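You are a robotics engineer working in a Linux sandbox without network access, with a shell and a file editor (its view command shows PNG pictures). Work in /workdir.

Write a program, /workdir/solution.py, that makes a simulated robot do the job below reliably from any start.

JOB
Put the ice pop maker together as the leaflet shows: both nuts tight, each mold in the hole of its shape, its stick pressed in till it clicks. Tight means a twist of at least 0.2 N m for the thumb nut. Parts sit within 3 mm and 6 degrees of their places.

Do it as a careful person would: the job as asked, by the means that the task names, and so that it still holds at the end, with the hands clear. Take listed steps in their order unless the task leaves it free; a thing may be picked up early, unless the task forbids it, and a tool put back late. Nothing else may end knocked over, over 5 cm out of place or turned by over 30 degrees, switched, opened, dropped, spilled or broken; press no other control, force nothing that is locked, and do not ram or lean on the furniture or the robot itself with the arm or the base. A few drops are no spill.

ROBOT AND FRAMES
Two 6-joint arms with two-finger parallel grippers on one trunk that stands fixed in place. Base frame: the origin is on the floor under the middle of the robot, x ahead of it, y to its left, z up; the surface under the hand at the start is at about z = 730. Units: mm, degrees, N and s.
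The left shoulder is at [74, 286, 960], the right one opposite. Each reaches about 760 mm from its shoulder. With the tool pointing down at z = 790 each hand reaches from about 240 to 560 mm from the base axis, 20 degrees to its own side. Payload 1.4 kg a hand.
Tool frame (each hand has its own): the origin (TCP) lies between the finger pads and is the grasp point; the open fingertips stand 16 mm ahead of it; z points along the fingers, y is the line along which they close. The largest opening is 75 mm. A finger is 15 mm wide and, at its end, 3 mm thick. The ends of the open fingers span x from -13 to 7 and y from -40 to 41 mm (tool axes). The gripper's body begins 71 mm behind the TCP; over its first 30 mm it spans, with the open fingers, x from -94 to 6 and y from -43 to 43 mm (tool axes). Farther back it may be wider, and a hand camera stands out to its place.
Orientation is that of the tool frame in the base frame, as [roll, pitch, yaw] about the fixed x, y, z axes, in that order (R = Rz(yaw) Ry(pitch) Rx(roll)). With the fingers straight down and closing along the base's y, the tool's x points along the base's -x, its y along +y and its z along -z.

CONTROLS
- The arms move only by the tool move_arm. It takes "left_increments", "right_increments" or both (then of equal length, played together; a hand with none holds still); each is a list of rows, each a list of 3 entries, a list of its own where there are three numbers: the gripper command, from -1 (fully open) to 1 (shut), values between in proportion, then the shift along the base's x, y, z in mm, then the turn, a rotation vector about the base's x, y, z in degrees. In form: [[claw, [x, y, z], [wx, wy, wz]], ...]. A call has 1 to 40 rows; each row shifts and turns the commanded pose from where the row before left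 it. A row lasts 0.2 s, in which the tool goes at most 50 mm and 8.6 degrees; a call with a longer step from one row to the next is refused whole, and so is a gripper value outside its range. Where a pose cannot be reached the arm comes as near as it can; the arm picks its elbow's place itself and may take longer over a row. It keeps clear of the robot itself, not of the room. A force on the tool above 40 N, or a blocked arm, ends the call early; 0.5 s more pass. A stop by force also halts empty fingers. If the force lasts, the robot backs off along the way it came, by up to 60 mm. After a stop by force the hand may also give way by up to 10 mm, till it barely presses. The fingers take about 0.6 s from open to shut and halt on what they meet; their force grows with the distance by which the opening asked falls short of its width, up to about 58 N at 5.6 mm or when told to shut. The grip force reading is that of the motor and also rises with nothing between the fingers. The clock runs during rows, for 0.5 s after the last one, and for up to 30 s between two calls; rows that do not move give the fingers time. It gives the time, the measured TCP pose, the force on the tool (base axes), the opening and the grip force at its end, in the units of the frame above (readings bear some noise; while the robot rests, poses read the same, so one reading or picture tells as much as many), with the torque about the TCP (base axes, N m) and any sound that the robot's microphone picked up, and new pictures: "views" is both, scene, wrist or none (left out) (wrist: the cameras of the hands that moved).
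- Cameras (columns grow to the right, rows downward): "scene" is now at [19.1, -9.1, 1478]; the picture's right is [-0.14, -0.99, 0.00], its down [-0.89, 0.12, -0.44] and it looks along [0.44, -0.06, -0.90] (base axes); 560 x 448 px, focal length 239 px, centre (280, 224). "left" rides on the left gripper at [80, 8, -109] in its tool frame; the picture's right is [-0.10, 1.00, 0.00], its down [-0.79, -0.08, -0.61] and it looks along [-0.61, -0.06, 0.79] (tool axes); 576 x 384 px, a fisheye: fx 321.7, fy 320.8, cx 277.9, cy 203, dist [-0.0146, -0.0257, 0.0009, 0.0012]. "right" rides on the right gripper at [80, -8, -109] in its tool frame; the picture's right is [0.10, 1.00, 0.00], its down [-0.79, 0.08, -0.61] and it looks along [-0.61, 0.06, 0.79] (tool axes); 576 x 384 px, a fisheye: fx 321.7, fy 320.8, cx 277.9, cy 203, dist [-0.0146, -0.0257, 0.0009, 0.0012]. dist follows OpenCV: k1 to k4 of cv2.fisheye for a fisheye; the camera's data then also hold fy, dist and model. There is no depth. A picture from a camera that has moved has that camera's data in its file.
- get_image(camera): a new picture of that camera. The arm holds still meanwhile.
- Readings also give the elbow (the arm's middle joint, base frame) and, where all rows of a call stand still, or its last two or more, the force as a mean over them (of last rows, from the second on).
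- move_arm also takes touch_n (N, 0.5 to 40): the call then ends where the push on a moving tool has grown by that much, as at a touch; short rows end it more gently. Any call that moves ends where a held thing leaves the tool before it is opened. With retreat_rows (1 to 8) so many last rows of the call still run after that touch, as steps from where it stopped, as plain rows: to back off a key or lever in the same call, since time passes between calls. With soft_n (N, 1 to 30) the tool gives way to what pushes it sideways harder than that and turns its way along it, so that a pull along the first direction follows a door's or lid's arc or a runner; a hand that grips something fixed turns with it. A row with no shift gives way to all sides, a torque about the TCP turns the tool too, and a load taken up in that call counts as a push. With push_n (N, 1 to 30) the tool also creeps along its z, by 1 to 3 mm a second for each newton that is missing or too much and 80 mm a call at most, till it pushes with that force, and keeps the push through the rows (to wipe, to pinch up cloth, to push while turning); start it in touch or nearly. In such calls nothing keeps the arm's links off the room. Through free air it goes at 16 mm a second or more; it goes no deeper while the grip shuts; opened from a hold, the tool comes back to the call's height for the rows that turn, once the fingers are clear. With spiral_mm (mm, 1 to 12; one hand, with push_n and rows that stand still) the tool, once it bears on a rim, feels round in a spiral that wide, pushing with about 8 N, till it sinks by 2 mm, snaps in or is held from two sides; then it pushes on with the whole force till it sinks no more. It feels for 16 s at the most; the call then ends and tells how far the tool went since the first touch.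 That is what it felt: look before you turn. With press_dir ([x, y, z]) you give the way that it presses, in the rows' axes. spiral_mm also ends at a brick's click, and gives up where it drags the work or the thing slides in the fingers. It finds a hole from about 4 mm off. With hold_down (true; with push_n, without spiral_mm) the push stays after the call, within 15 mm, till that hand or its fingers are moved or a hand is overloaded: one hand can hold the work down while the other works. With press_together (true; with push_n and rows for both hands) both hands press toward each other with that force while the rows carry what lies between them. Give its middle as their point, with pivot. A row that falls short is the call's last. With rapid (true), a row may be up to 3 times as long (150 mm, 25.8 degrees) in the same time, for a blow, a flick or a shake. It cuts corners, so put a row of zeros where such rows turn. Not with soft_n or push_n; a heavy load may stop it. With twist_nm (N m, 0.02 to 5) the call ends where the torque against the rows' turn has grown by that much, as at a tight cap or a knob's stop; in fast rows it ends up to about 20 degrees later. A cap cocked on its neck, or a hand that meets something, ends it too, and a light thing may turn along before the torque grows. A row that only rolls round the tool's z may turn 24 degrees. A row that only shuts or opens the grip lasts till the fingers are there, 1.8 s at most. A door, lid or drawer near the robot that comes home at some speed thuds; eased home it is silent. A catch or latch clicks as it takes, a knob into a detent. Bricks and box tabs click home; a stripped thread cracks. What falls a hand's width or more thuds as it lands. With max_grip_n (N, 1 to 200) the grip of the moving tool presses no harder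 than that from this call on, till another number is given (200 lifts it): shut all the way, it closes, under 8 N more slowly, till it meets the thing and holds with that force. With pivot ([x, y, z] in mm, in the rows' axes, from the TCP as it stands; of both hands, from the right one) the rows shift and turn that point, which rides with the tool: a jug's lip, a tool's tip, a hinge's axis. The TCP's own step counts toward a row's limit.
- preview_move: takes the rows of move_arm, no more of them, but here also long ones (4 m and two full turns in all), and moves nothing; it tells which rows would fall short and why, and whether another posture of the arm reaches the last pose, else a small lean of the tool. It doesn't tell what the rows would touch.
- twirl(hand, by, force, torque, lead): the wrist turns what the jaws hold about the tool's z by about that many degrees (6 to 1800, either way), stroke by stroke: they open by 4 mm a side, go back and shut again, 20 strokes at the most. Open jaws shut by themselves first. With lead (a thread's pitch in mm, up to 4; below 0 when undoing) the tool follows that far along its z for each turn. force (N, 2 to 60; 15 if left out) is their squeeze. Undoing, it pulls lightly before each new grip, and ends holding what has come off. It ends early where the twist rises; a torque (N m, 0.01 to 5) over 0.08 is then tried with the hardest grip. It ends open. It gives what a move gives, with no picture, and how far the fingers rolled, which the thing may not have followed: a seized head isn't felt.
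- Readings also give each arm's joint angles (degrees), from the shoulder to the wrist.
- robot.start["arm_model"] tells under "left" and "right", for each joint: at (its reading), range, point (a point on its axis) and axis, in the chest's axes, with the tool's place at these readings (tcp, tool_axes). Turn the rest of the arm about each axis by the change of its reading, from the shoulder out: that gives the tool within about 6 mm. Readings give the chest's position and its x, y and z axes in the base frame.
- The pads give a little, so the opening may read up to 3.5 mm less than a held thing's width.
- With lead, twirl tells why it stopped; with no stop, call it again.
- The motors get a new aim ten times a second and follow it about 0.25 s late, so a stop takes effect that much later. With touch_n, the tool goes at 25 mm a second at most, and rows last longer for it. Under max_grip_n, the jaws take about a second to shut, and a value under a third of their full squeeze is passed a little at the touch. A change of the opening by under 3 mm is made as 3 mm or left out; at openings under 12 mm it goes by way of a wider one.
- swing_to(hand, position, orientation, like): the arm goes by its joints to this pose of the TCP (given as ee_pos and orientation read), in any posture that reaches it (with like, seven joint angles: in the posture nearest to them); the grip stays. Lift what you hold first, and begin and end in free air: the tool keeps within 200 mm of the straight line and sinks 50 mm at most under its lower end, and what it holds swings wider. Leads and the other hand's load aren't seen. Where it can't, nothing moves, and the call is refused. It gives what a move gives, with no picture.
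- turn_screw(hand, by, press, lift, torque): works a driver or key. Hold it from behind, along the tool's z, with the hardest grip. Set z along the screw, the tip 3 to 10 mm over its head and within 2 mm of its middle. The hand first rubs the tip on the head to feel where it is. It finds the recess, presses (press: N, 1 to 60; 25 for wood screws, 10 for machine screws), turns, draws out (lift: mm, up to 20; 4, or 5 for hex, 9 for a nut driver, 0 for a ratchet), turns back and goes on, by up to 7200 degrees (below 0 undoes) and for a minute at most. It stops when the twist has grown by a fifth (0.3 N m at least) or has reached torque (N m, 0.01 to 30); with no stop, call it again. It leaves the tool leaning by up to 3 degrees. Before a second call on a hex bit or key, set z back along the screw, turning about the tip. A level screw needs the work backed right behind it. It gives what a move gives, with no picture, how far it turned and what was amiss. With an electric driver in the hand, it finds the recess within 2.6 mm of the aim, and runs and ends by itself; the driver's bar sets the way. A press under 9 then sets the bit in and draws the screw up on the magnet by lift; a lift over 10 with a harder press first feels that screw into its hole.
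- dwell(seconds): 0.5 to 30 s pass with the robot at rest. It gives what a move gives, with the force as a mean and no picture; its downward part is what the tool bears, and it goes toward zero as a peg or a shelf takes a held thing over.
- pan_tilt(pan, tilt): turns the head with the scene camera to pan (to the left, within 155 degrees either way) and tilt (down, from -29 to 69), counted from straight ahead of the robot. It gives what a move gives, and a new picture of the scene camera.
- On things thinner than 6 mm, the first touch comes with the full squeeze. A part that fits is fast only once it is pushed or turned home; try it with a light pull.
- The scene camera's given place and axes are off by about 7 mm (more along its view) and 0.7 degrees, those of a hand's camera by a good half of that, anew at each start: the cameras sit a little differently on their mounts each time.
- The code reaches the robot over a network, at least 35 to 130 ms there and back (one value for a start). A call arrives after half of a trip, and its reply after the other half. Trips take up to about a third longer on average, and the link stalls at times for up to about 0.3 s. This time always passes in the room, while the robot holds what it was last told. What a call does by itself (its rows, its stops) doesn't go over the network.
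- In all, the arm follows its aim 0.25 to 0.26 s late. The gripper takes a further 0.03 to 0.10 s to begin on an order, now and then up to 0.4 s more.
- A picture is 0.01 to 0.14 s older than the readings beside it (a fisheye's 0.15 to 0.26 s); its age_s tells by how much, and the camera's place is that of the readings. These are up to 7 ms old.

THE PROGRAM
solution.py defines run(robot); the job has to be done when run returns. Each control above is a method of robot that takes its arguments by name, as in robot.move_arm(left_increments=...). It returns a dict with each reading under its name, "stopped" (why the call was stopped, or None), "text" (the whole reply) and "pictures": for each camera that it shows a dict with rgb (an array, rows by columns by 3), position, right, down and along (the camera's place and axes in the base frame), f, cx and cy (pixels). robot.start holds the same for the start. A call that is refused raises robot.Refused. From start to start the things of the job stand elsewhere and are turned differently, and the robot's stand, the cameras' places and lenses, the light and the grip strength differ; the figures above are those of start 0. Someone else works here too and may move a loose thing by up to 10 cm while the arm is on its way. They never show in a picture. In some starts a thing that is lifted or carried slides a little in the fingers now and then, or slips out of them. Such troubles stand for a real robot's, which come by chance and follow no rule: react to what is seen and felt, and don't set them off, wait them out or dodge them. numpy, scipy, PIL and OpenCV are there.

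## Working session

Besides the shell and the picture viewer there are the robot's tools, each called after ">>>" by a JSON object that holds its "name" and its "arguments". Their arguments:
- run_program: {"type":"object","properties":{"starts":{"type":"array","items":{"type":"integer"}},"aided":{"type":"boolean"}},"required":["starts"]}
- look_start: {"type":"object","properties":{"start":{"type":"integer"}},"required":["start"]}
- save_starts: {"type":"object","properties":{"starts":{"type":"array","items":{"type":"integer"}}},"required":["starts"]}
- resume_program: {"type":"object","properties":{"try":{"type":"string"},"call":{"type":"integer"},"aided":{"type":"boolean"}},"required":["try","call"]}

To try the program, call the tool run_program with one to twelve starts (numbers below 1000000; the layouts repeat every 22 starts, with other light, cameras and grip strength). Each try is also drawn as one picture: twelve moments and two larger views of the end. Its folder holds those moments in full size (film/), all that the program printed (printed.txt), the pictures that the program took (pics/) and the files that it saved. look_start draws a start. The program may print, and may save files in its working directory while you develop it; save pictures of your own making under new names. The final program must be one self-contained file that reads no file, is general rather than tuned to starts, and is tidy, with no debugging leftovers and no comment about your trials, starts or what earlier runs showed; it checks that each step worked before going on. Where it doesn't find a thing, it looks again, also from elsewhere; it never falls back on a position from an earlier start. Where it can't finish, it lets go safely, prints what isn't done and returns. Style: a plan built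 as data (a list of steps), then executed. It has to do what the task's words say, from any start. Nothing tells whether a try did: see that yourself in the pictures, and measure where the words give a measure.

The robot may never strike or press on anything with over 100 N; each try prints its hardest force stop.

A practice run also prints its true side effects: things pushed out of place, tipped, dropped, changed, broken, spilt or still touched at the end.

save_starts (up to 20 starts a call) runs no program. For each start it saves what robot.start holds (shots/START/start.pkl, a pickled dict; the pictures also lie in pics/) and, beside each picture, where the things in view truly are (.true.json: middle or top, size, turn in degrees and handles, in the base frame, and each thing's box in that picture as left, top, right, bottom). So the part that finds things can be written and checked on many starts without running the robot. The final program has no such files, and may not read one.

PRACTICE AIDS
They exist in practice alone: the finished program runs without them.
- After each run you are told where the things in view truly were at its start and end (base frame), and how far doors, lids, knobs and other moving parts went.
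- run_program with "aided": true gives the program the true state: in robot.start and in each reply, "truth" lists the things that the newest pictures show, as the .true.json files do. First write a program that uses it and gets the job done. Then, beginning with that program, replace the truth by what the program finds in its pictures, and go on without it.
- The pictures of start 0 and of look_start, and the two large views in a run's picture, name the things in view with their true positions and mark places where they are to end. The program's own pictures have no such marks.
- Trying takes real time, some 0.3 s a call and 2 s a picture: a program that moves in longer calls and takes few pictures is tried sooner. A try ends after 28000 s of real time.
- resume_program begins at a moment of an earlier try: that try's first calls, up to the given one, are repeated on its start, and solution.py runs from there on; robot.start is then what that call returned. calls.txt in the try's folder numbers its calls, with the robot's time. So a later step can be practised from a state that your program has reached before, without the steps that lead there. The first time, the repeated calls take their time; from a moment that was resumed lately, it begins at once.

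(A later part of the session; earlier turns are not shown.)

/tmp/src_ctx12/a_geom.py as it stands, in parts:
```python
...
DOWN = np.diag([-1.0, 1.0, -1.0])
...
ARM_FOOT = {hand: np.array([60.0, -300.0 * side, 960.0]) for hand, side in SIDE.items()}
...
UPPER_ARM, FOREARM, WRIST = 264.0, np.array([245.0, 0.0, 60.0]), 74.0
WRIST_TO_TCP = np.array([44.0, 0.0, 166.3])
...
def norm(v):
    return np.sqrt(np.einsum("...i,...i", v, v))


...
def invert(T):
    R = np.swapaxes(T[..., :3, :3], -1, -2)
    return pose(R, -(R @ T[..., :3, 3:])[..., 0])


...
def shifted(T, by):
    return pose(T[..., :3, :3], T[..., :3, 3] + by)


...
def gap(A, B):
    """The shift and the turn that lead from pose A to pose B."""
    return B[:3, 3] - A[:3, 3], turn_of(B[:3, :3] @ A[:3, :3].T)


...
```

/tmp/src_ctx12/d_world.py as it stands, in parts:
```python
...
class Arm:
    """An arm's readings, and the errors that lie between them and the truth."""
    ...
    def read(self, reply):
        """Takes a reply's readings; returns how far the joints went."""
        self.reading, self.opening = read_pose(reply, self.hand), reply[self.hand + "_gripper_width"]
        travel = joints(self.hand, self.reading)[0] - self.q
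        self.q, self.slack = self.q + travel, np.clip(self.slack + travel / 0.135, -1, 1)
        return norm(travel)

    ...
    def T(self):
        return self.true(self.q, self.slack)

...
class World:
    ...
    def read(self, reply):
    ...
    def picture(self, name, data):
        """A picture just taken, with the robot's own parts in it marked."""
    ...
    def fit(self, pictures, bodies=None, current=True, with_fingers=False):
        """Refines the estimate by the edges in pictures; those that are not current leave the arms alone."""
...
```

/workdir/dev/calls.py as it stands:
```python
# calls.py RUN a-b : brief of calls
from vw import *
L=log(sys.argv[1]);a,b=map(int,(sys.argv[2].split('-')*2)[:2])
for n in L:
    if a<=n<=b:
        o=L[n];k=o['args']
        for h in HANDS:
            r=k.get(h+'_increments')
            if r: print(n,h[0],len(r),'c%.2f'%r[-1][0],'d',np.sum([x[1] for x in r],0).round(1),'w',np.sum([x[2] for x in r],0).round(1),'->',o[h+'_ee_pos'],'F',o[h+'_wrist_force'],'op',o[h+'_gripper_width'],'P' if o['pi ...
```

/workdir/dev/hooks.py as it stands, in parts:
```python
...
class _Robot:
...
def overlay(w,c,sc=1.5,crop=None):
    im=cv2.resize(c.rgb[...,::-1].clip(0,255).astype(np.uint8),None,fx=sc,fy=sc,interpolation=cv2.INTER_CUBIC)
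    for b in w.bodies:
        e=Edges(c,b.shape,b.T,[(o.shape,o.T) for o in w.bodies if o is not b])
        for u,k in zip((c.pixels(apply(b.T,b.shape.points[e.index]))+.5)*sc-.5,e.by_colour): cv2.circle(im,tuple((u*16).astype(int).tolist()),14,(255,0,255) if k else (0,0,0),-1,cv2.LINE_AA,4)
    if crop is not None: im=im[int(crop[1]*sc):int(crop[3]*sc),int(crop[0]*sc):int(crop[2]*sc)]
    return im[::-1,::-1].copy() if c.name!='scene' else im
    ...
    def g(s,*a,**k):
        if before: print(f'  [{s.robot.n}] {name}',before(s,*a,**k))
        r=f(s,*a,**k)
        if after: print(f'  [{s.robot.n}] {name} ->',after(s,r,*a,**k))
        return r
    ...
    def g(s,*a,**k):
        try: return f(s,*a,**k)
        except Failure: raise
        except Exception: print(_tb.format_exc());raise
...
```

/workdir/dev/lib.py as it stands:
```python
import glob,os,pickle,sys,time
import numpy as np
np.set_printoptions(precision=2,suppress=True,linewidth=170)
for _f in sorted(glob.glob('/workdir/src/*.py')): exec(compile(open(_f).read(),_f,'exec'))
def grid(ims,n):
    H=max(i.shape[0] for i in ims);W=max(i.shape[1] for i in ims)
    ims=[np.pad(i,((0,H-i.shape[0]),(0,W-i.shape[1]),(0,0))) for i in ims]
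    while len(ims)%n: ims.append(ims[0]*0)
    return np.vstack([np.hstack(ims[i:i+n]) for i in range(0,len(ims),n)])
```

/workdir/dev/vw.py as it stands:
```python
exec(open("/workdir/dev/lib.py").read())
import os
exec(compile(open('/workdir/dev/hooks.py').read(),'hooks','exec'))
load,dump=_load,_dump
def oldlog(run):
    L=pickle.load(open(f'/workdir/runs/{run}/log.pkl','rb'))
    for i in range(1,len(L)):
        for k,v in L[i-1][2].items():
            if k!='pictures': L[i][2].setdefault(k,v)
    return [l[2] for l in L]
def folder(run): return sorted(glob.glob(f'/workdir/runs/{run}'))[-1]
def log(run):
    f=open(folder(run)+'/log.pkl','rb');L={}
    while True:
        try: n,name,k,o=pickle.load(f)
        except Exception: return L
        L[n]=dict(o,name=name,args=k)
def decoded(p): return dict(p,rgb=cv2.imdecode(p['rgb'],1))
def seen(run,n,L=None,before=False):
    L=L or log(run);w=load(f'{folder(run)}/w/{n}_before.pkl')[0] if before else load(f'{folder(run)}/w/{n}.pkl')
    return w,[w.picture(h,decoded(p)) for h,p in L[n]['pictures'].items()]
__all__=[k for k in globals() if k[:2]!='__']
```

View /workdir/v/a.png

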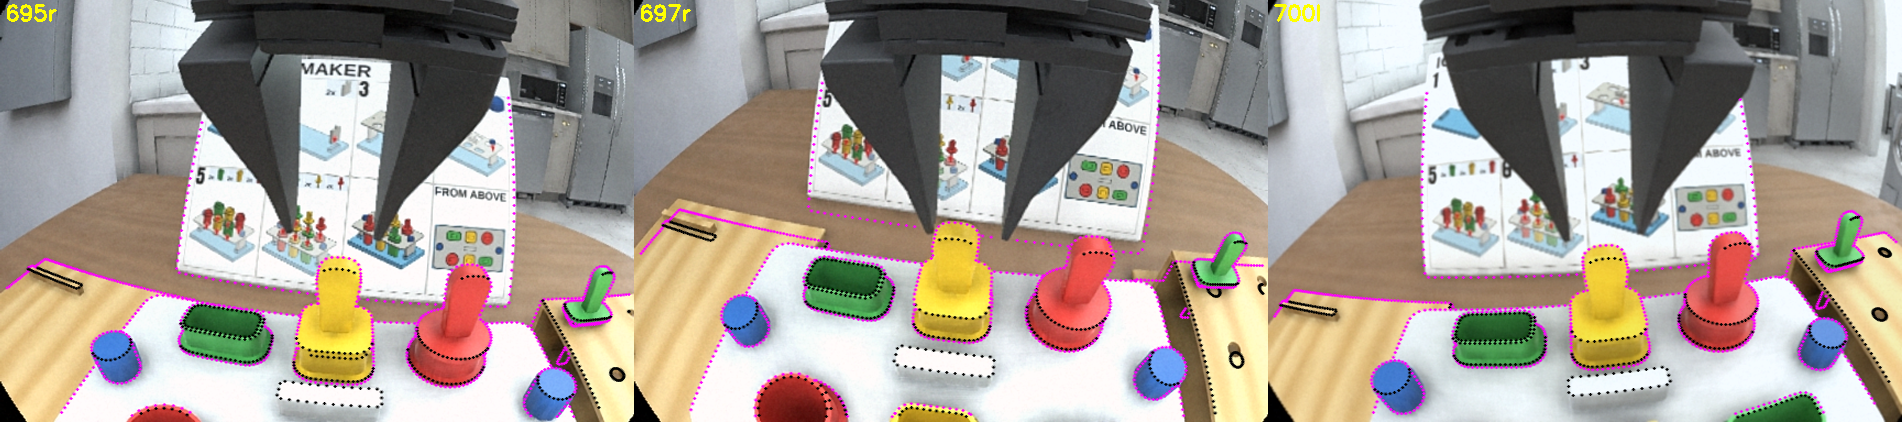

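```bash
cd /workdir/dev; export OMP_NUM_THREADS=1 OPENBLAS_NUM_THREADS=1; cat > t90.py <<'EOF'
from vw import *
run=sys.argv[1];L=log(run)
for n in map(int,sys.argv[2:]):
    w0,p0=seen(run,n,L,True);w1=load(f'{folder(run)}/w/{n}.pkl')
    h=p0[0].name
    print(n,h,'q',w0.arms[h].q.round(),'arm moved',np.concatenate(gap(w0.arms[h].T,w1.arms[h].T)).round(2))
    for k,nm in enumerate('FOOT ZERO MOUNT FLEX PLAY DRIFT'.split()):
        s=slice(6*k,6*k+6);i=w0.arms[h].slot[s]
        print('  ',nm,w0.arms[h].errors[s].round(2),'sd',np.sqrt(np.diag(w0.P)[i]).round(2),'d',(w1.arms[h].errors[s]-w0.arms[h].errors[s]).round(2))
    for a,b in zip(w0.bodies,w1.bodies):
        if b.evidence>0: print('  ',a.kind,a.home,(b.centre-a.centre).round(1),'sd',np.sqrt(np.diag(w0.P)[a.slot]).round(1),f'{b.support:.2f}/{b.evidence:.0f}')
EOF
python3 t90.py 037_start41 697; python3 calls.py 037_start41 692-700
```

```text
697 right q [34. 53. 37. 71. 97. 34.] arm moved [ 0.39 -1.21 -0.59 -0.17  0.06 -0.05]
   FOOT [14.96 13.59 -3.37  0.03 -1.06  0.05] sd [0.21 0.21 0.36 0.03 0.05 0.57] d [ 0.04  0.03 -0.04  0.    0.   -0.  ]
   ZERO [ 0.11 -0.01  0.12  3.71  1.48 -3.44] sd [0.57 0.12 0.12 0.05 0.03 0.08] d [-0.01 -0.03  0.02  0.01  0.   -0.01]
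   MOUNT [ 2.9  -2.53  5.08 -0.15 -0.09 -0.05] sd [0.16 0.1  0.13 0.02 0.05 0.06] d [-0.   -0.    0.02 -0.    0.   -0.  ]
   FLEX [0.   0.05 0.03 0.39 0.67 0.  ] sd [0.   0.01 0.02 0.06 0.14 0.  ] d [ 0.    0.   -0.    0.01 -0.02  0.  ]
   PLAY [0.15 0.17 0.17 0.14 0.06 0.04] sd [0.01 0.08 0.08 0.03 0.02 0.01] d [-0.01 -0.    0.    0.    0.   -0.01]
   DRIFT [-0.    0.    0.   -0.01 -0.   -0.  ] sd [0.04 0.03 0.04 0.07 0.07 0.07] d [-0.09  0.04  0.04  0.03  0.1  -0.06]
   rack None [-0.  0.  0.] sd [0.1 0.1 0.1 0.  0.  0. ] 0.41/79
   board None [-0.  0.  0.] sd [0.1 0.1 0.1 0.  0.  0. ] 0.14/88
   plate top [7.4 3.6 6. ] sd [0.3 0.3 0.2 0.1 0.1 0.1] 0.91/121
   leaflet None [-0.  0. -0.] sd [0.9 0.5 0.3 0.  0.  0.3] 0.91/95
   round mold far [8.2 3.7 5.7] sd [0.3 0.3 0.3 0.3 0.2 0.7] 0.80/53
   round mold near [7.9 3.9 6.1] sd [0.4 0.3 0.3 0.3 0.3 0.9] 0.85/49
   square mold far [8.3 4.3 6.5] sd [0.3 0.3 0.3 0.2 0.2 0.2] 0.83/51
   square mold near [8.  4.  5.3] sd [0.4 0.3 0.3 0.3 0.3 0.3] 0.90/29
   flat mold far [8.  3.9 7.3] sd [0.3 0.3 0.3 0.2 0.2 0.2] 0.84/144
   nut right [7.6 3.3 4.2] sd [0.3 0.3 0.3 0.3 0.3 1.1] 0.85/48
   nut left [7.3 3.4 7.2] sd [0.4 0.3 0.3 0.3 0.3 1. ] 0.87/46
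   round stick far [7.4 3.3 5.8] sd [0.3 0.3 0.3 0.2 0.2 0.7] 0.82/73
   square stick far [6.3 3.6 7.6] sd [1.5 1.6 0.6 0.7 0.6 2.6] 0.86/66
   flat stick None [9.2 1.5 3.4] sd [0.1 0.1 0.1 0.1 0.1 0.1] 0.86/73
692 r 4 c1.00 d [0.  0.  6.2] w [0. 0. 0.] -> [492.5, 0.7, 898.6] F [-4.7, -3.9, 0.1] op 21.2   
693 r 2 c0.14 d [0. 0. 0.] w [0. 0. 0.] -> [493.8, 1.9, 898.2] F [-0.7, -1.8, -0.3] op 32.0   
694 r 8 c0.14 d [-26.6  -1.6  45.9] w [ 0.   0.  -0.1] -> [469.9, 2.8, 939.0] F [0.7, 0.7, -0.2] op 32.0   
695 r 1 c0.14 d [0. 0. 0.] w [0. 0. 0.] -> [469.8, 2.9, 939.0] F [1.1, -0.2, 1.0] op 32.0 P  
696 r 5 c0.28 d [ 19.1  -8.4 -13.1] w [-2.1 16.1  1.5] -> [487.8, -3.1, 931.8] F [-6.7, -4.0, -2.6] op 27.0   
697 r 1 c0.28 d [0. 0. 0.] w [0. 0. 0.] -> [486.4, -4.2, 931.8] F [-5.5, -3.4, -1.5] op 27.0 P  
698 r 26 c0.28 d [-298.4 -497.5  134.1] w [ -2.1   5.9 -57.4] -> [190.8, -503.2, 1062.4] F [2.2, -0.7, 2.8] op 27.0   
699 l 24 c0.28 d [ 295.2 -504.5 -139.7] w [  0.2 -25.  -60.4] -> [477.0, -5.4, 923.8] F [-3.7, 4.0, -1.7] op 26.6   
700 l 1 c0.28 d [0. 0. 0.] w [0. 0. 0.] -> [476.8, -5.7, 924.0] F [-2.0, 1.2, -0.8] op 26.6 P  
```

```bash
cd /workdir/dev; export OMP_NUM_THREADS=1 OPENBLAS_NUM_THREADS=1; python3 - <<'EOF'
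from vw import *
L=log('037_start41')
for n in range(693,701):
    o=L[n];h='right' if n<699 else 'left'
    print(n,o['time'],o[h+'_orientation'],o[h+'_joint angles'],o[h+'_torque'],[ (k,p.get('age_s')) for k,p in o['pictures'].items()])
print(L[696]['args'])
print(L[697]['text'][:1500])
EOF
```

```text
693 1413.2 [172.7, 34.2, 176.1] [37.1, 38.5, 0.0, 75.4, 34.5, 105.6, 34.3] [-0.02, -0.01, -0.02] []
694 1415.4 [171.9, 34.1, 175.7] [38.8, 32.6, 0.0, 75.6, 40.4, 106.0, 36.1] [0.01, 0.01, 0.02] []
695 1416.2 [171.9, 34.1, 175.7] [38.8, 32.6, 0.0, 75.6, 40.4, 106.0, 36.1] [0.01, -0.04, -0.01] [('right', 0.229)]
696 1418.0 [174.8, 19.0, 178.2] [34.2, 53.5, 0.0, 37.4, 70.5, 96.7, 34.0] [0.05, -0.04, 0.03] []
697 1418.7 [175.0, 18.7, 178.3] [34.2, 53.5, 0.0, 37.3, 71.0, 96.7, 34.0] [0.01, -0.05, 0.0] [('right', 0.255)]
698 1425.2 [-179.7, 13.7, 122.4] [-57.0, -6.6, 0.0, 90.9, 82.0, 90.5, 0.6] [-0.03, -0.01, -0.06] []
699 1430.8 [178.2, 24.7, 177.2] [38.6, 49.4, 0.0, 47.2, 63.9, 105.6, 33.5] [0.01, 0.06, 0.0] []
700 1431.7 [178.3, 24.7, 177.2] [38.6, 49.4, 0.0, 47.2, 63.9, 105.6, 33.5] [0.02, 0.02, 0.0] [('left', 0.195)]
{'right_increments': [[0.28, [3.0190611258832405, 0.5097450288517464, -0.714144414547377], [-0.295369542169887, 1.3318687174597181, 0.19724445336582072]], [0.28, [7.313757812393874, 0.1477194205418506, -2.501213113614199], [-0.7258518964399349, 3.855284555431629, 0.5006230943649832]], [0.28, [6.855408572986676, -3.1306897524778172, -4.736385965548607], [-0.7426656492671427, 5.724293872314725, 0.5479051547367528]], [0.28, [1.8517060577155462, -4.187745512607069, -3.7915397941912943], [-0.2915610428953271, 3.896596868017939, 0.2346701109408604]], [0.28, [0.09899186164903995, -1.7685127578877147, -1.3743548974359783], [-0.06144828221246228, 1.3239626480546167,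 0.053699467836898204]]]}
time: 1418.7
left_ee_pos: [183.7, 497.4, 1062.4]
left_orientation: [-179.8, 14.0, -121.5]
left_wrist_force: [-0.3, 0.8, 0.8]
left_mean force: [0.28, 0.16, -0.19]
left_torque: [0.0, -0.03, -0.02]
left_gripper_width: 36.4
left_grip_force: 0.0
left_joint angles: [-58.1, -8.7, 0.0, 92.7, 82.0, 89.9, 0.4]
left_elbow: [49.2, 283.2, 1221.1]
right_ee_pos: [486.4, -4.2, 931.8]
right_orientation: [175.0, 18.7, 178.3]
right_wrist_force: [-5.5, -3.4, -1.5]
right_mean force: [-5.23, -3.46, -1.95]
right_torque: [0.01, -0.05, 0.0]
right_gripper_width: 27.0
right_grip_force: 0.0
right_joint angles: [34.2, 53.5, 0.0, 37.3, 71.0, 96.7, 34.0]
right_elbow: [251.9, -168.8, 1117.0]
right joints allow a turn about the tool's z of: [80.0, -150.0]
chest position: [-0.1, 0.0, 959.9]
chest axes: [[1.0, 0.0, 0.0], [0.0, 1.0, 0.0], [0.0, 0.0, 1.0]]
head pan, tilt: [0.0, 60.1]
```

```bash
cd /workdir/dev; export OMP_NUM_THREADS=1 OPENBLAS_NUM_THREADS=1; python3 - <<'EOF'
from vw import *
L=log('037_start41')
w,p=seen('037_start41',697,L,True)
ims=[overlay(w,p[0],1.4)]
a=w.arms['right'];T0=a.T;i=a.slot[Arm.DRIFT];w.P[i,i]+=1.5**2
for _ in range(3): w.fit(p)
print(a.errors[Arm.DRIFT].round(2),np.concatenate(gap(T0,a.T)).round(2),[(b.kind,round(b.support,2)) for b in w.bodies if b.evidence])
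ims.append(overlay(w,p[0],1.4))
cv2.imwrite('/workdir/v/a.png',np.hstack(ims))
print(L[697]['pictures']['right']['position'],L[697]['pictures']['right']['along'])
print(invert(w.arms['right'].reading)@p[0].told)
EOF
```

```text
[-0.01 -1.11  3.61 -1.2   0.01 -0.06] [-5.3  -3.88 -7.12 -0.77  1.07  0.03] [('rack', np.float64(0.9)), ('board', np.float64(0.89)), ('plate', np.float64(0.91)), ('leaflet', np.float64(0.91)), ('round mold', np.float64(0.79)), ('round mold', np.float64(0.85)), ('square mold', np.float64(0.83)), ('square mold', np.float64(0.93)), ('flat mold', np.float64(0.84)), ('nut', np.float64(0.85)), ('nut', np.float64(0.86)), ('round stick', np.float64(0.84)), ('square stick', np.float64(0.87)), ('flat stick', np.float64(0.85))]
[ 375.8  -18.7 1008.6] [ 0.83  0.1  -0.55]
[[   0.1    -0.79   -0.61   79.68]
 [   1.      0.08    0.06   -8.29]
 [  -0.     -0.61    0.79 -109.19]
 [   0.      0.      0.      1.  ]]
```

View /workdir/v/a.png

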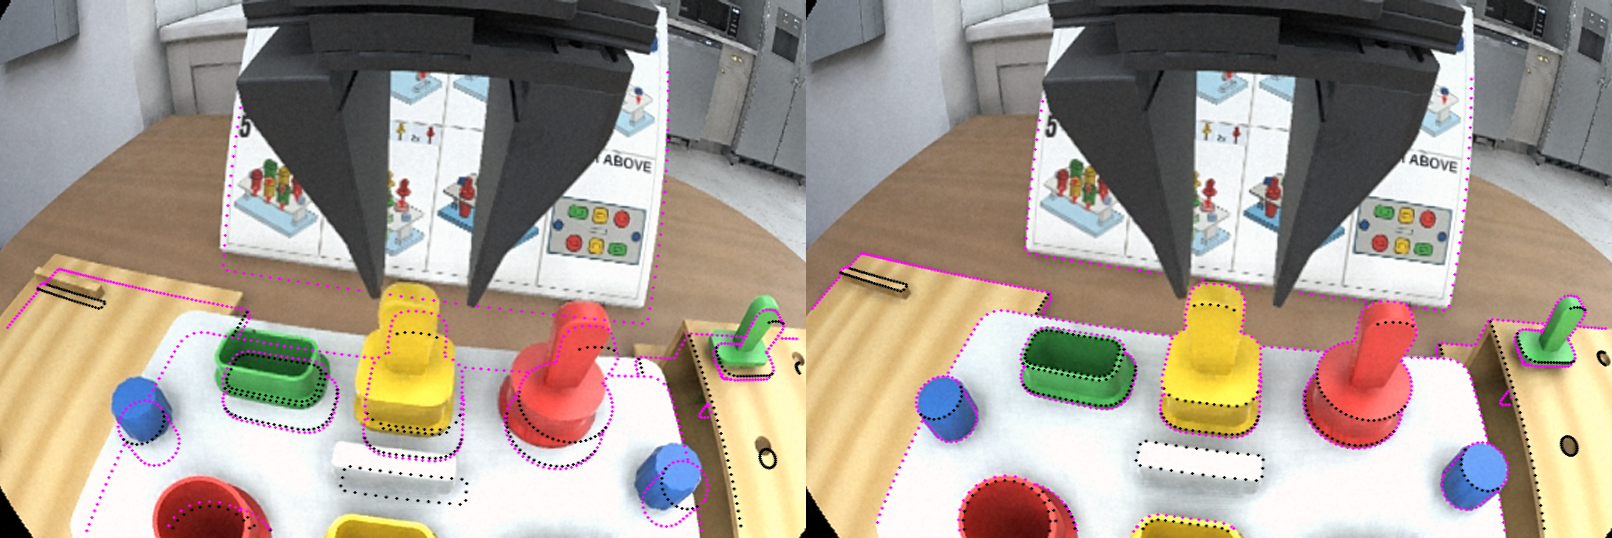

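```bash
cd /workdir/dev; export OMP_NUM_THREADS=1 OPENBLAS_NUM_THREADS=1; cat > t91.py <<'EOF'
from vw import *
run=sys.argv[1];L=log(run);out=[]
for n in sorted(int(os.path.basename(f).split('_')[0]) for f in glob.glob(f'{folder(run)}/w/*_before.pkl')):
    if n<60: continue
    w,p=seen(run,n,L,True);h=p[0].name;a=w.arms[h];T0=a.T;i=a.slot[Arm.DRIFT];w.P[i,i]+=0.7**2
    for _ in range(2): w.fit(p,[b for b in w.bodies if not b.arm and b.kind!='leaflet'])
    ev=sum(b.evidence for b in w.bodies if not b.arm);su=sum(b.evidence*b.support for b in w.bodies if not b.arm)/max(ev,1)
    qs=[np.array(L[k][h+'_joint angles'])[[0,1,3,4,5,6]] for k in (n-2,n-1,n)]
    rows=len(L[n-1]['args'].get(h+'_increments',[]))
    d=norm(gap(T0,a.T)[0]);out.append(d)
    if d>3 and su>.6: print(n,h[0],f'd {d:.1f} sup {su:.2f}/{ev:.0f}',a.errors[Arm.DRIFT].round(1),'prev',(qs[1]-qs[0]).round(),rows,'since',(qs[2]-qs[1]).round(1),'q3',qs[2][2],'age',L[n]['pictures'][h]['age_s'],'dt',round(L[n]['time']-L[n-1]['time'],1),'load' if a.load else '')
print(len(out),np.percentile(out,[50,90,97]))
EOF
(python3 t91.py 037_start41 > /tmp/a1 &  python3 t91.py 037_start69 > /tmp/a2; wait); python3 t91.py 037_start67 >/tmp/a3; cat /tmp/a1 /tmp/a2 /tmp/a3
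```

```text
276 r d 3.5 sup 0.85/1192 [ 0.  -1.1  2.4 -1.1 -0.  -0.1] prev [ 36.  40. -72.  32.  -2.  -2.] 21 since [ 0.   0.   0.   0.  -0.1  0. ] q3 40.1 age 0.259 dt 0.8 load
697 r d 9.4 sup 0.87/1012 [-0.  -0.7  2.8 -0.7 -0.  -0. ] prev [ -5.  21. -38.  30.  -9.  -2.] 5 since [ 0.   0.  -0.1  0.5  0.   0. ] q3 37.3 age 0.255 dt 0.7 
700 l d 6.6 sup 0.80/957 [-0.8  0.4 -1.4  0.9 -0.5 -0.2] prev [ 97.  58. -46. -18.  16.  33.] 24 since [0. 0. 0. 0. 0. 0.] q3 47.2 age 0.195 dt 0.9 
122 [0.6  1.26 2.28]
207 l d 3.1 sup 0.82/408 [ 0.4  0.2 -0.3 -0.1  0.3  0.7] prev [ 41.  18. -40.  36. -26. -55.] 21 since [0.1 0.  0.  0.  0.  0. ] q3 52.9 age 0.213 dt 0.8 load
122 [0.64 1.38 1.87]
100 [0.58 1.06 1.35]
```

```bash
cd /workdir/dev; export OMP_NUM_THREADS=1 OPENBLAS_NUM_THREADS=1; ls -la ../runs/*/log.pkl | awk '{print $5,$9}' | tail -32; sed -i 's/    if n<60: continue/    h=list(L[n]["pictures"])[0]\n    if n<60 or L[n][h+"_joint angles"][3]>46: continue/; s/if d>3 and su>.6:/if 1:/' t91.py; (python3 t91.py 037_start41 > /tmp/a1 &  python3 t91.py 037_start69 > /tmp/a2; wait); python3 t91.py 037_start67 >/tmp/a3; cat /tmp/a1 /tmp/a2 /tmp/a3; grep -n "JOINT_RANGE =" -A3 ../src/a_geom.py
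```

```text
5162481 ../runs/011_start9/log.pkl
2633678 ../runs/012_start9/log.pkl
1052403 ../runs/013_start9/log.pkl
1704672 ../runs/014_start9/log.pkl
521696 ../runs/015_start9/log.pkl
335005 ../runs/016_start9/log.pkl
659105 ../runs/017_start9/log.pkl
7449618 ../runs/018_start9/log.pkl
1713253 ../runs/019_start9/log.pkl
17111628 ../runs/020_start0/log.pkl
12202807 ../runs/021_start21/log.pkl
8933004 ../runs/022_start0/log.pkl
10377210 ../runs/023_start0/log.pkl
4234740 ../runs/024_start21/log.pkl
4084139 ../runs/025_start15/log.pkl
5203795 ../runs/026_start12/log.pkl
4532747 ../runs/026_start13/log.pkl
6171640 ../runs/026_start16/log.pkl
4822821 ../runs/026_start17/log.pkl
5103072 ../runs/026_start18/log.pkl
4645413 ../runs/026_start19/log.pkl
5813899 ../runs/026_start20/log.pkl
15868536 ../runs/027_start0/log.pkl
9491432 ../runs/031_start16/log.pkl
32474714 ../runs/032_start25/log.pkl
28091628 ../runs/033_start0/log.pkl
32447484 ../runs/033_start9/log.pkl
12865466 ../runs/034_start0/log.pkl
8787408 ../runs/034_start9/log.pkl
54533617 ../runs/037_start41/log.pkl
44441755 ../runs/037_start67/log.pkl
56289506 ../runs/037_start69/log.pkl
130 l d 0.6 sup 0.88/292 [ 0.  -0.2  0.4 -0.2 -0.  -0. ] prev [ 45.  22. -46.  29. -10. -42.] 22 since [ 0.   0.   0.1 -0.1  0.   0. ] q3 39.4 age 0.207 dt 0.8 load
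148 l d 0.9 sup 0.85/762 [ 0.1  0.3 -0.6  0.4  0.1  0. ] prev [-2. -2. -6.  8. -0. -1.] 8 since [0.  0.  0.1 0.  0.  0. ] q3 40.4 age 0.224 dt 0.8 
276 r d 3.5 sup 0.85/1192 [ 0.  -1.1  2.4 -1.1 -0.  -0.1] prev [ 36.  40. -72.  32.  -2.  -2.] 21 since [ 0.   0.   0.   0.  -0.1  0. ] q3 40.1 age 0.259 dt 0.8 load
697 r d 9.4 sup 0.87/1012 [-0.  -0.7  2.8 -0.7 -0.  -0. ] prev [ -5.  21. -38.  30.  -9.  -2.] 5 since [ 0.   0.  -0.1  0.5  0.   0. ] q3 37.3 age 0.255 dt 0.7 
761 l d 0.2 sup 0.83/957 [ 0.  -0.1  0.1 -0.1 -0.  -0. ] prev [ 89.  55. -47.  -8.   8.  27.] 23 since [-0.1 -0.1  0.   0.   0.   0. ] q3 45.8 age 0.195 dt 0.7 
5 [0.86 7.06 8.71]
92 l d 0.9 sup 0.78/501 [ 0.  -0.3  0.2  0.5  0.1  0.1] prev [-0.  0.  0. -1. -0.  0.] 3 since [ 0.1  0.1  0.   0.1  0.1 -0.1] q3 43.5 age 0.237 dt 0.8 load
155 r d 1.4 sup 0.77/1402 [-0.  -0.2  0.6 -0.2 -0.1 -0.1] prev [ 59.  10. -23.  19.  14.  68.] 28 since [0.1 0.  0.  0.  0.  0. ] q3 41.9 age 0.206 dt 0.8 load
169 r d 0.4 sup 0.81/1545 [-0.  -0.1  0.2 -0.1  0.  -0. ] prev [ 1. -2. -6.  9.  0.  1.] 8 since [0. 0. 0. 0. 0. 0.] q3 41.0 age 0.204 dt 0.8 
644 l d 0.4 sup 0.71/706 [-0.  -0.  -0.1  0.1  0.   0. ] prev [ 15.   7. -35.  55. -51. -75.] 23 since [ 0.   0.1 -0.1  0.3 -0.1 -0.2] q3 45.8 age 0.222 dt 1.4 load
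4 [0.66 1.24 1.34]
66 r d 0.8 sup 0.81/1343 [ 0.1  0.1 -0.1  0.2 -0.   0.1] prev [ 1. -3. -4.  8.  0.  1.] 9 since [0. 0. 0. 0. 0. 0.] q3 40.4 age 0.189 dt 0.7 
322 l d 0.6 sup 0.86/1649 [-0.  -0.1  0.1 -0.1  0.1  0. ] prev [ -0.   2. -14.  12.   0.   0.] 8 since [ 0.1 -0.1  0.  -0.1  0.   0. ] q3 35.3 age 0.202 dt 0.8 
507 l d 0.5 sup 0.84/745 [-0.1 -0.   0.   0.  -0.  -0.1] prev [ 27.  17. -48.  35. -29. -52.] 24 since [ 0.  -0.1  0.   0.   0.   0. ] q3 38.0 age 0.2 dt 0.8 load
644 r d 1.2 sup 0.85/669 [ 0.1 -0.   0.1  0.   0.1 -0.1] prev [  32.   26.  -51.   10.  -56. -148.] 32 since [-0.1  0.1  0.   0.   0.  -0.1] q3 39.6 age 0.161 dt 0.7 load
869 l d 0.5 sup 0.81/1328 [ 0.1 -0.2  0.4 -0.2  0.1  0. ] prev [ -13.   24.  -35.   15.  -41. -159.] 24 since [ 0.   0.   0.   0.   0.  -0.1] q3 32.7 age 0.205 dt 0.8 
5 [0.61 1.02 1.12]
31:JOINT_RANGE = np.array([[-148, 173], [-55, 118], [2, 173], [-88, 88], [2, 178], [-118, 118]], float)
32-UPPER_ARM, FOREARM, WRIST = 264.0, np.array([245.0, 0.0, 60.0]), 74.0
33-WRIST_TO_TCP = np.array([44.0, 0.0, 166.3])
34-PAD, FINGERTIP, FULL_OPEN = np.array([-1.0, 0, 9]), np.array([0.6, 0, 15.5]), 75.0
```

```bash
cd /workdir/dev; export OMP_NUM_THREADS=1 OPENBLAS_NUM_THREADS=1; python3 - <<'EOF'
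from vw import *
L=log('037_start41')
for n in range(274,300):
    if 'right' not in L[n]['pictures']: continue
    w=load('/workdir/runs/037_start41/w/276_before.pkl')[0]
    for k in range(277,n+1): w.read(L[k])
    p=[w.picture('right',decoded(L[n]['pictures']['right']))];a=w.arms['right'];T0=a.T;i=a.slot[Arm.DRIFT];w.P[i,i]+=0.7**2
    for _ in range(2): w.fit(p,[b for b in w.bodies if not b.arm and b.kind!='leaflet'])
    print(n,a.q.round(1),a.errors[Arm.DRIFT].round(1),np.concatenate(gap(T0,a.T)).round(1),L[n]['right_wrist_force'])
EOF
python3 calls.py 037_start41 273-282
```

```text
274 [42.4 58.2 40.  66.7 94.5 31.1] [ 0.  0. -0. -0. -0.  0.] [0. 0. 0. 0. 0. 0.] [0.0, -0.1, -0.9]
276 [42.4 58.2 40.  66.7 94.5 31.1] [ 0.  -1.1  2.4 -1.1 -0.  -0.1] [-2.5 -1.9 -1.5 -0.1  0.2  0.1] [2.8, 2.6, 0.4]
283 [43.  52.2 46.7 63.9 94.4 32.3] [-0.  -0.4  0.9 -0.5 -0.  -0. ] [-0.8 -1.1 -1.1 -0.1  0.1  0. ] [0.4, -0.4, -0.5]
273 r 3 c1.00 d [ 1.8  1.7 19.2] w [ 0.  -0.5  0.2] -> [413.6, -252.5, 854.6] F [-1.4, 0.3, -1.0] op 25.9   
274 r 1 c1.00 d [0. 0. 0.] w [0. 0. 0.] -> [414.0, -252.4, 855.4] F [0.0, -0.1, -0.9] op 25.9 P  
275 r 21 c1.00 d [ 24.6 312.4  28.6] w [ 4.  -0.1 37.9] -> [439.6, 59.0, 881.2] F [2.1, 2.7, -0.3] op 25.9   
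276 r 1 c1.00 d [0. 0. 0.] w [0. 0. 0.] -> [439.5, 59.0, 881.1] F [2.8, 2.6, 0.4] op 25.9 P  
277 r 4 c1.00 d [  2.7   5.2 -10.5] w [ 2.  -1.6 -0.6] -> [443.1, 63.0, 872.2] F [1.6, 1.0, 0.4] op 25.9   
278 r 3 c1.00 d [-0.8  1.2 -7.6] w [ 0.1  0.  -0.2] -> [444.0, 65.2, 864.4] F [1.1, 1.2, -0.2] op 25.9   
279 r 3 c1.00 d [-4.1 -3.7 -4.7] w [-1.2  1.1  0.4] -> [440.1, 62.8, 863.3] F [-1.4, -1.1, -0.7] op 25.9   
280 r 5 c1.00 d [  0.    0.  -10.9] w [0. 0. 0.] -> [439.8, 62.0, 854.1] F [3.9, 4.0, 2.6] op 25.9   
281 r 2 c0.02 d [0. 0. 0.] w [0. 0. 0.] -> [439.6, 61.9, 854.0] F [0.4, 1.4, 1.3] op 37.1   
282 r 8 c0.02 d [-10.   -1.3  54.6] w [ 0.4 -0.6 -0.1] -> [430.4, 60.0, 901.1] F [0.1, 0.1, -0.3] op 37.1   
```

```bash
cd /workdir; cat src/a_geom.py; cat src/f_space.py
```

```text
"""Assembles the ice pop maker: stands, plate, nuts, molds and sticks, in the leaflet's order.

Every picture refines one estimate of the arms' errors and of the parts' poses, by fitting models
of the parts to their edges. Grasps and paths are chosen against that estimate.
Units are mm, degrees and N; a pose is a 4 x 4 matrix.
"""
import collections
import contextlib
import copy
import functools
import itertools
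import math

import cv2
import numpy as np
from scipy.sparse import coo_matrix
from scipy.sparse.csgraph import dijkstra
from scipy.spatial import ConvexHull, cKDTree
from scipy.spatial.distance import cdist
from scipy.spatial.transform import Rotation

# ------------------------------------------------------------------ poses and arm kinematics

RAD = math.pi / 180
X, Y, Z = np.eye(3)
DOWN = np.diag([-1.0, 1.0, -1.0])
HANDS = ("left", "right")
SIDE = {"left": -1, "right": 1}
OTHER = {"left": "right", "right": "left"}
ARM_FOOT = {hand: np.array([60.0, -300.0 * side, 960.0]) for hand, side in SIDE.items()}
JOINT_RANGE = np.array([[-148, 173], [-55, 118], [2, 173], [-88, 88], [2, 178], [-118, 118]], float)
UPPER_ARM, FOREARM, WRIST = 264.0, np.array([245.0, 0.0, 60.0]), 74.0
WRIST_TO_TCP = np.array([44.0, 0.0, 166.3])
PAD, FINGERTIP, FULL_OPEN = np.array([-1.0, 0, 9]), np.array([0.6, 0, 15.5]), 75.0


def norm(v):
    return np.sqrt(np.einsum("...i,...i", v, v))


def unit(v):
    return v / np.maximum(norm(v), 1e-12)[..., None]


def skew(v):
    return np.array([[0.0, -v[2], v[1]], [v[2], 0.0, -v[0]], [-v[1], v[0], 0.0]])


def turn(rotation_vector):
    return cv2.Rodrigues(np.asarray(rotation_vector, float) * RAD)[0]


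def turn_of(R):
    return Rotation.from_matrix(R).as_rotvec(degrees=True)


def rot(axis, degrees):
    """Turns about a unit axis, for one angle or an array of them."""
    a, K = np.asarray(degrees, float)[..., None, None] * RAD, skew(axis)
    return np.eye(3) + np.sin(a) * K + (1 - np.cos(a)) * (K @ K)


def pose(R=np.eye(3), at=(0, 0, 0)):
    T = np.zeros(np.broadcast_shapes(np.shape(R)[:-2], np.shape(at)[:-1]) + (4, 4))
    T[..., :3, :3], T[..., :3, 3], T[..., 3, 3] = R, at, 1
    return T


def invert(T):
    R = np.swapaxes(T[..., :3, :3], -1, -2)
    return pose(R, -(R @ T[..., :3, 3:])[..., 0])


def apply(T, points):
    """Points (3, or n x 3) as moved by a pose, or by each of an array of poses."""
    points = np.asarray(points, float)
    if points.ndim == 1:
        return T[..., :3, :3] @ points + T[..., :3, 3]
    return points @ np.swapaxes(T[..., :3, :3], -1, -2) + T[..., None, :3, 3]


def shifted(T, by):
    return pose(T[..., :3, :3], T[..., :3, 3] + by)


def twist(change, about=np.zeros(3)):
    """The pose that shifts by change[:3] and turns by change[3:] about a point."""
    R = turn(change[3:])
    return pose(R, change[:3] + about - R @ about)


def carried(change_about, about):
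    """The matrix that restates a small shift and turn about one point as one about another."""
    return np.block([[np.eye(3), skew(change_about - about) * RAD], [np.zeros((3, 3)), np.eye(3)]])


def in_axes(R):
    return np.kron(np.eye(2), R)


def gap(A, B):
    """The shift and the turn that lead from pose A to pose B."""
    return B[:3, 3] - A[:3, 3], turn_of(B[:3, :3] @ A[:3, :3].T)


def between(A, B, mm, degrees):
    """Poses along the straight way from A to B, B included, at most mm and degrees apart."""
    shift, rotation = gap(A, B)
    n = max(1, math.ceil(max(norm(shift) / mm, norm(rotation) / degrees)))
    return [pose(turn(rotation * i / n) @ A[:3, :3], A[:3, 3] + shift * i / n) for i in range(1, n + 1)]


def angle(a, b):
    return math.degrees(math.acos(np.clip(unit(a) @ unit(b), -1, 1)))


def azimuth(v):
    return math.degrees(math.atan2(v[1], v[0]))


def links(hand, q):
    """At joint angles q (... x 6): the tool's pose, a point on each joint's axis, and the axes."""
    side = SIDE[hand]
    swing, lift, elbow, bend, lean, roll = np.moveaxis(q, -1, 0)
    R1 = rot(Z, side * swing)
    R4 = R1 @ rot(Y, lift + elbow + bend - 180)
    tool = R4 @ rot(X, -side * (lean - 90)) @ rot(Z, -side * roll) @ DOWN
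    steps = [ARM_FOOT[hand] + 0 * R1[..., 0], 20 * R1[..., 0], UPPER_ARM * (R1 @ rot(Y, lift))[..., 2],
             R1 @ rot(Y, lift + elbow - 90) @ FOREARM, -WRIST * R4[..., 2], 0 * R1[..., 0]]
    points = np.cumsum(np.stack(steps, -2), -2)
    axes = np.stack([side * R1[..., 2], *[R1[..., 1]] * 3, -side * R4[..., 0], side * tool[..., 2]], -2)
    return pose(tool, points[..., 5, :] + tool @ WRIST_TO_TCP), points, axes


def joints(hand, T):
    """Joint angles for tool poses (... x 4 x 4), and the degrees left to the nearest limit."""
    side, R = SIDE[hand], T[..., :3, :3]
    wrist = T[..., :3, 3] - R @ WRIST_TO_TCP - ARM_FOOT[hand]
    swing = np.arctan2(wrist[..., 1], wrist[..., 0])
    c, s = np.cos(swing)[..., None], np.sin(swing)[..., None]
    M = R @ DOWN
    out, across, up = c * M[..., 0, :] + s * M[..., 1, :], c * M[..., 1, :] - s * M[..., 0, :], M[..., 2, :]
    pitch = np.arctan2(out[..., 2], up[..., 2])
    lean = np.arcsin(np.clip(-across[..., 2], -1, 1))
    roll = np.arctan2(across[..., 0], across[..., 1])
    reach = np.hypot(wrist[..., 0], wrist[..., 1]) + WRIST * np.sin(pitch) - 20
    rise = wrist[..., 2] + WRIST * np.cos(pitch)
    fore = norm(FOREARM)
    cosine = (reach ** 2 + rise ** 2 - UPPER_ARM ** 2 - fore ** 2) / (2 * UPPER_ARM * fore)
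    bend = np.arccos(np.clip(cosine, -1, 1))
    lift = np.arctan2(reach, rise) - np.arctan2(fore * np.sin(bend), UPPER_ARM + fore * np.cos(bend))
    elbow = bend + math.atan2(FOREARM[2], FOREARM[0])
    q = np.stack([side * swing, lift, elbow, (pitch - lift - elbow) % (2 * math.pi) - math.pi,
                  math.pi / 2 - side * lean, -side * roll], -1) / RAD
    room = np.minimum(q - JOINT_RANGE[:, 0], JOINT_RANGE[:, 1] - q).min(-1)
    return q, np.minimum(room, np.where(cosine < 1, bend / RAD - 14, -14 - 100 * (cosine - 1)))
# ------------------------------------------------------------------ room to move

ROOMY = 30.0


def distances(shape, points, within):
    """The least distance from a shape for each row of points."""
    return shape.distance(points.reshape(-1, 3), within).reshape(len(points), -1).min(1)


def separation(a, b, relative):
    """The distance of shape a, at each of its poses in b's frame, from shape b; ROOMY at most."""
    return np.minimum(distances(b, apply(relative, a.probes), ROOMY),
                      distances(a, apply(invert(relative), b.probes), ROOMY))


def hand_pieces(opening):
    """The pieces of a hand: shape, pose in the tool's frame, and the extra room that each is given."""
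    fingers = [(FINGERS[side], pose(at=np.multiply.outer(opening, Y) * side / 2), 0) for side in (1, -1)]
    return fingers + [(PALM, np.eye(4), 3), (CAMERA, np.eye(4), 3)]


def hand_room(poses, openings, things):
    """The room between a hand at each of some poses and some shapes, each with its pose."""
    return np.min([separation(piece, shape, invert(T) @ poses @ local) - extra
                   for piece, local, extra in hand_pieces(openings) for shape, T in things], 0)


class Space:
    """What stands in the way of one arm. The other arm counts unless it is to make way."""

    def __init__(self, world, hand, without=(), alone=False):
        self.arm, self.balls, self.floor = world.arms[hand], np.zeros((0, 3)), world.floor
        self.things = [(MAST, np.eye(4))] + [
            (body.shape, body.T) for body in world.bodies
            if body not in without and body.arm is not self.arm and not (alone and body.arm)]
        if not alone:
            other = world.arms[OTHER[hand]]
            self.add_arm(other, other.T, other.opening)

    def add_arm(self, arm, T, opening):
        self.things += [(shape, T @ local) for shape, local, _ in hand_pieces(opening)]
        self.balls = arm.balls(arm.solve(T)[0])
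        return self

    def near(self, centres, radius):
        """The things that balls of that radius may come near, each with the indices of those balls."""
        for shape, T in self.things:
            local = (centres - T[:3, 3]) @ T[:3, :3]
            which = np.flatnonzero(norm(local - local.clip(shape.low, shape.high)) < radius + ROOMY)
            if len(which):
                yield shape, T, which, local[which]

    def piece_room(self, piece, poses):
        """The room that a shape has at each of some poses."""
        room = np.minimum((poses[:, 2, :3] @ piece.probes.T).min(1) + poses[:, 2, 3] - self.floor, ROOMY)
        for shape, T, which, _ in self.near(apply(poses, piece.centre), piece.radius):
            room[which] = np.minimum(room[which], separation(piece, shape, invert(T) @ poses[which]))
        return room

    def room(self, poses, opening=None, load=None):
        """The room that the arm has with its tool at each of some poses. load is a shape and its grip."""
        arm, poses = self.arm, np.asarray(poses)
        pieces = hand_pieces(arm.opening if opening is None else opening) + ([(*load, 0)] if load else [])
        q = arm.solve(poses)[0]
        balls, close = arm.balls(q), np.flatnonzero(poses[:, 0, 3] < 330)
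        others = np.concatenate([balls[:, :UPPER_BALLS], np.tile(self.balls, (len(poses), 1, 1))], 1)
        room = np.full(len(poses), ROOMY)
        for piece, local, extra in pieces:
            own = poses @ local
            to_arms = distances(piece, apply(invert(own), others), ARM_BALL + ROOMY) - ARM_BALL
            room = np.minimum(room, np.minimum(self.piece_room(piece, own) - extra, to_arms))
            if len(close):  # The arm's controller keeps clear of the platform by the readings, not by the truth.
                own = (links(arm.hand, q)[0] @ local)[close]
                room[close] = np.minimum(room[close], separation(piece, SHAPES["platform"], own) - 2 - extra)
        moving = balls[:, 4:]
        centres, ball_room = moving.reshape(-1, 3), moving[..., 2].ravel() - self.floor
        for shape, _, which, local in self.near(centres, ARM_BALL):
            ball_room[which] = np.minimum(ball_room[which], shape.distance(local, ARM_BALL + ROOMY))
        if len(self.balls):
            ball_room = np.minimum(ball_room, cdist(centres, self.balls).min(1) - ARM_BALL)
        return np.minimum(room, ball_room.reshape(len(poses), -1).min(1) - ARM_BALL)

    def way(self, corners, load, wanted):
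        """Whether the arm is free on straight lines between joint angles; near the ends it needs less room."""
        q = np.vstack([corners[:1]] + [np.linspace(a, b, 2 + int(strides(self.arm.hand, a, b) * 2.5))[1:]
                                       for a, b in zip(corners, corners[1:])])
        poses = self.arm.nearly(q)
        room = self.room(poses, load=load)
        gone = np.r_[0, np.cumsum(norm(np.diff(poses[:, :3, 3], axis=0)))]
        needed = np.minimum(np.minimum(room[0] - 1.5 + 0.1 * gone, room[-1] - 1.5 + 0.1 * (gone[-1] - gone)), wanted)
        return (room >= needed).all()

    def route(self, T, wanted=20):
        """Joint angles through which the tool gets to T without touching anything, or None."""
        arm = self.arm
        load = arm.load and (arm.load.shape, arm.load.grip)
        goal = arm.solve(T)[0]
        if self.way(np.array([arm.q, goal]), load, wanted):
            return [arm.q, goal]
        count, routes = 200, []
        ends = np.array([arm.T, T])
        rise = CHANCE.uniform(0, 1, (count, 1)) * np.maximum(1030 - ends[:, 2, 3], 90)
        back = CHANCE.uniform(0, 1, (count, 2, 1)) ** 2 * 120 * ends[:, :3, 2]
        aside = CHANCE.normal(size=(count, 2, 3)) * CHANCE.choice((0, 0, 45), (count, 2, 1)) * (1, 1, 0)
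        vias, slack = arm.solve(pose(ends[:, :3, :3], ends[:, :3, 3] + rise[..., None] * Z - back + aside))
        for k, (first, second) in enumerate(vias):
            if slack[k].min() > 0:
                routes.append([arm.q, first, second, goal])
            middle = (arm.q + goal) / 2 + CHANCE.normal(size=6) * (25, 25, 25, 30, 25, 15) * CHANCE.uniform(0.2, 1.2)
            if arm.solve(arm.nearly(middle))[1] > 3 and (abs(arm.solve(arm.nearly(middle))[0] - middle) < 1).all():
                routes += [[arm.q, middle, goal]] + [[arm.q, first, middle, second, goal]] * int(slack[k].min() > 0)
        routes.sort(key=lambda route: sum(strides(arm.hand, a, b) for a, b in zip(route, route[1:])))
        inner = np.vstack([route[1:-1] for route in routes])
        rooms = np.split(self.room(arm.nearly(inner), load=load), np.cumsum([len(route) - 2 for route in routes]))
        for route, room in zip(routes, rooms):
            if room.min() >= wanted and self.way(np.array(route), load, wanted):
                return route
        return self.route(T, wanted / 2) if wanted > 6 else None


def strides(hand, a, b):
    """How many rows of a call the way between two sets of joint angles takes at an easy pace."""
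    poses = links(hand, np.linspace(a, b, 5))[0]
    cosines = ((poses[1:, :3, :3] * poses[:-1, :3, :3]).sum((1, 2)) - 1) / 2
    return max(norm(np.diff(poses[:, :3, 3], axis=0)).max() / 9, np.arccos(cosines.clip(-1, 1)).max() / RAD / 1.8)
```

```bash
cd /workdir/dev; export OMP_NUM_THREADS=1 OPENBLAS_NUM_THREADS=1; python3 - <<'EOF'
from vw import *
def spare(hand,T):
    R=T[:3,:3];wrist=T[:3,3]-R@WRIST_TO_TCP-ARM_FOOT[hand];sw=np.arctan2(wrist[1],wrist[0]);M=R@DOWN
    out=np.cos(sw)*M[0]+np.sin(sw)*M[1];p=np.arctan2(out[2],M[2,2])
    return UPPER_ARM+norm(FOREARM)-np.hypot(np.hypot(*wrist[:2])+WRIST*np.sin(p)-20,wrist[2]+WRIST*np.cos(p))
for run in ('037_start41','037_start69','037_start67'):
    L=log(run);rows=[]
    for n in sorted(int(os.path.basename(f).split('_')[0]) for f in glob.glob(f'{folder(run)}/w/*_before.pkl')):
        h=list(L[n]['pictures'])[0]
        if n<60 or L[n][h+"_joint angles"][3]>60: continue
        w=load(f'{folder(run)}/w/{n}_before.pkl')[0];a=w.arms[h]
        tr=[np.array(t['centre']) for t in L[n]['truth'] if 'mold' in t['name'] and 'plate' not in t['name'] or 'nut' in t['name']]
        d=[min((t-b.centre for b in w.bodies if not b.arm),key=norm) for t in tr];g=np.median(d,0) if d else np.zeros(3)
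        rows.append((round(spare(h,shifted(a.T,g)),1),round(spare(h,a.T),1),round(spare(h,a.reading),1),n,h[0],g.round(0)))
    print(run,*sorted(rows,key=lambda r:r[0])[:6],sep='\n')
EOF
```

```text
037_start41
(np.float64(-2.0), np.float64(-5.7), np.float64(11.0), 697, 'r', array([ 1., -7., -1.]))
(np.float64(-0.1), np.float64(-4.8), np.float64(13.4), 276, 'r', array([-0., -7., -0.]))
(np.float64(8.7), np.float64(4.0), np.float64(21.1), 283, 'r', array([-0., -7., -0.]))
(np.float64(12.5), np.float64(13.5), np.float64(24.6), 97, 'r', array([-0., -7., -0.]))
(np.float64(15.7), np.float64(10.4), np.float64(29.4), 70, 'r', array([-0., -7., -0.]))
(np.float64(18.5), np.float64(22.0), np.float64(12.9), 130, 'l', array([-0., -7., -0.]))
037_start69
(np.float64(6.0), np.float64(0.5), np.float64(14.2), 169, 'r', array([  1., -10.,  -0.]))
(np.float64(6.9), np.float64(1.4), np.float64(15.5), 155, 'r', array([  1., -10.,  -0.]))
(np.float64(14.1), np.float64(18.0), np.float64(24.2), 178, 'r', array([  1., -10.,  -0.]))
(np.float64(14.6), np.float64(15.4), np.float64(23.5), 1123, 'r', array([ 1., -9., -0.]))
(np.float64(19.1), np.float64(19.7), np.float64(28.4), 1110, 'r', array([ 1., -9., -0.]))
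(np.float64(20.6), np.float64(21.1), np.float64(29.9), 1090, 'r', array([ 0., -9., -0.]))
037_start67
(np.float64(8.0), np.float64(8.7), np.float64(6.9), 869, 'l', array([ 1.,  0., -0.]))
(np.float64(9.9), np.float64(10.7), np.float64(9.1), 322, 'l', array([ 2.,  1., -0.]))
(np.float64(12.6), np.float64(13.0), np.float64(11.3), 507, 'l', array([ 1.,  0., -1.]))
(np.float64(12.9), np.float64(14.0), np.float64(12.8), 644, 'r', array([ 2.,  0., -1.]))
(np.float64(13.0), np.float64(14.3), np.float64(13.8), 66, 'r', array([ 2.,  1., -0.]))
(np.float64(22.0), np.float64(23.4), np.float64(22.5), 230, 'r', array([ 2.,  1., -1.]))
```

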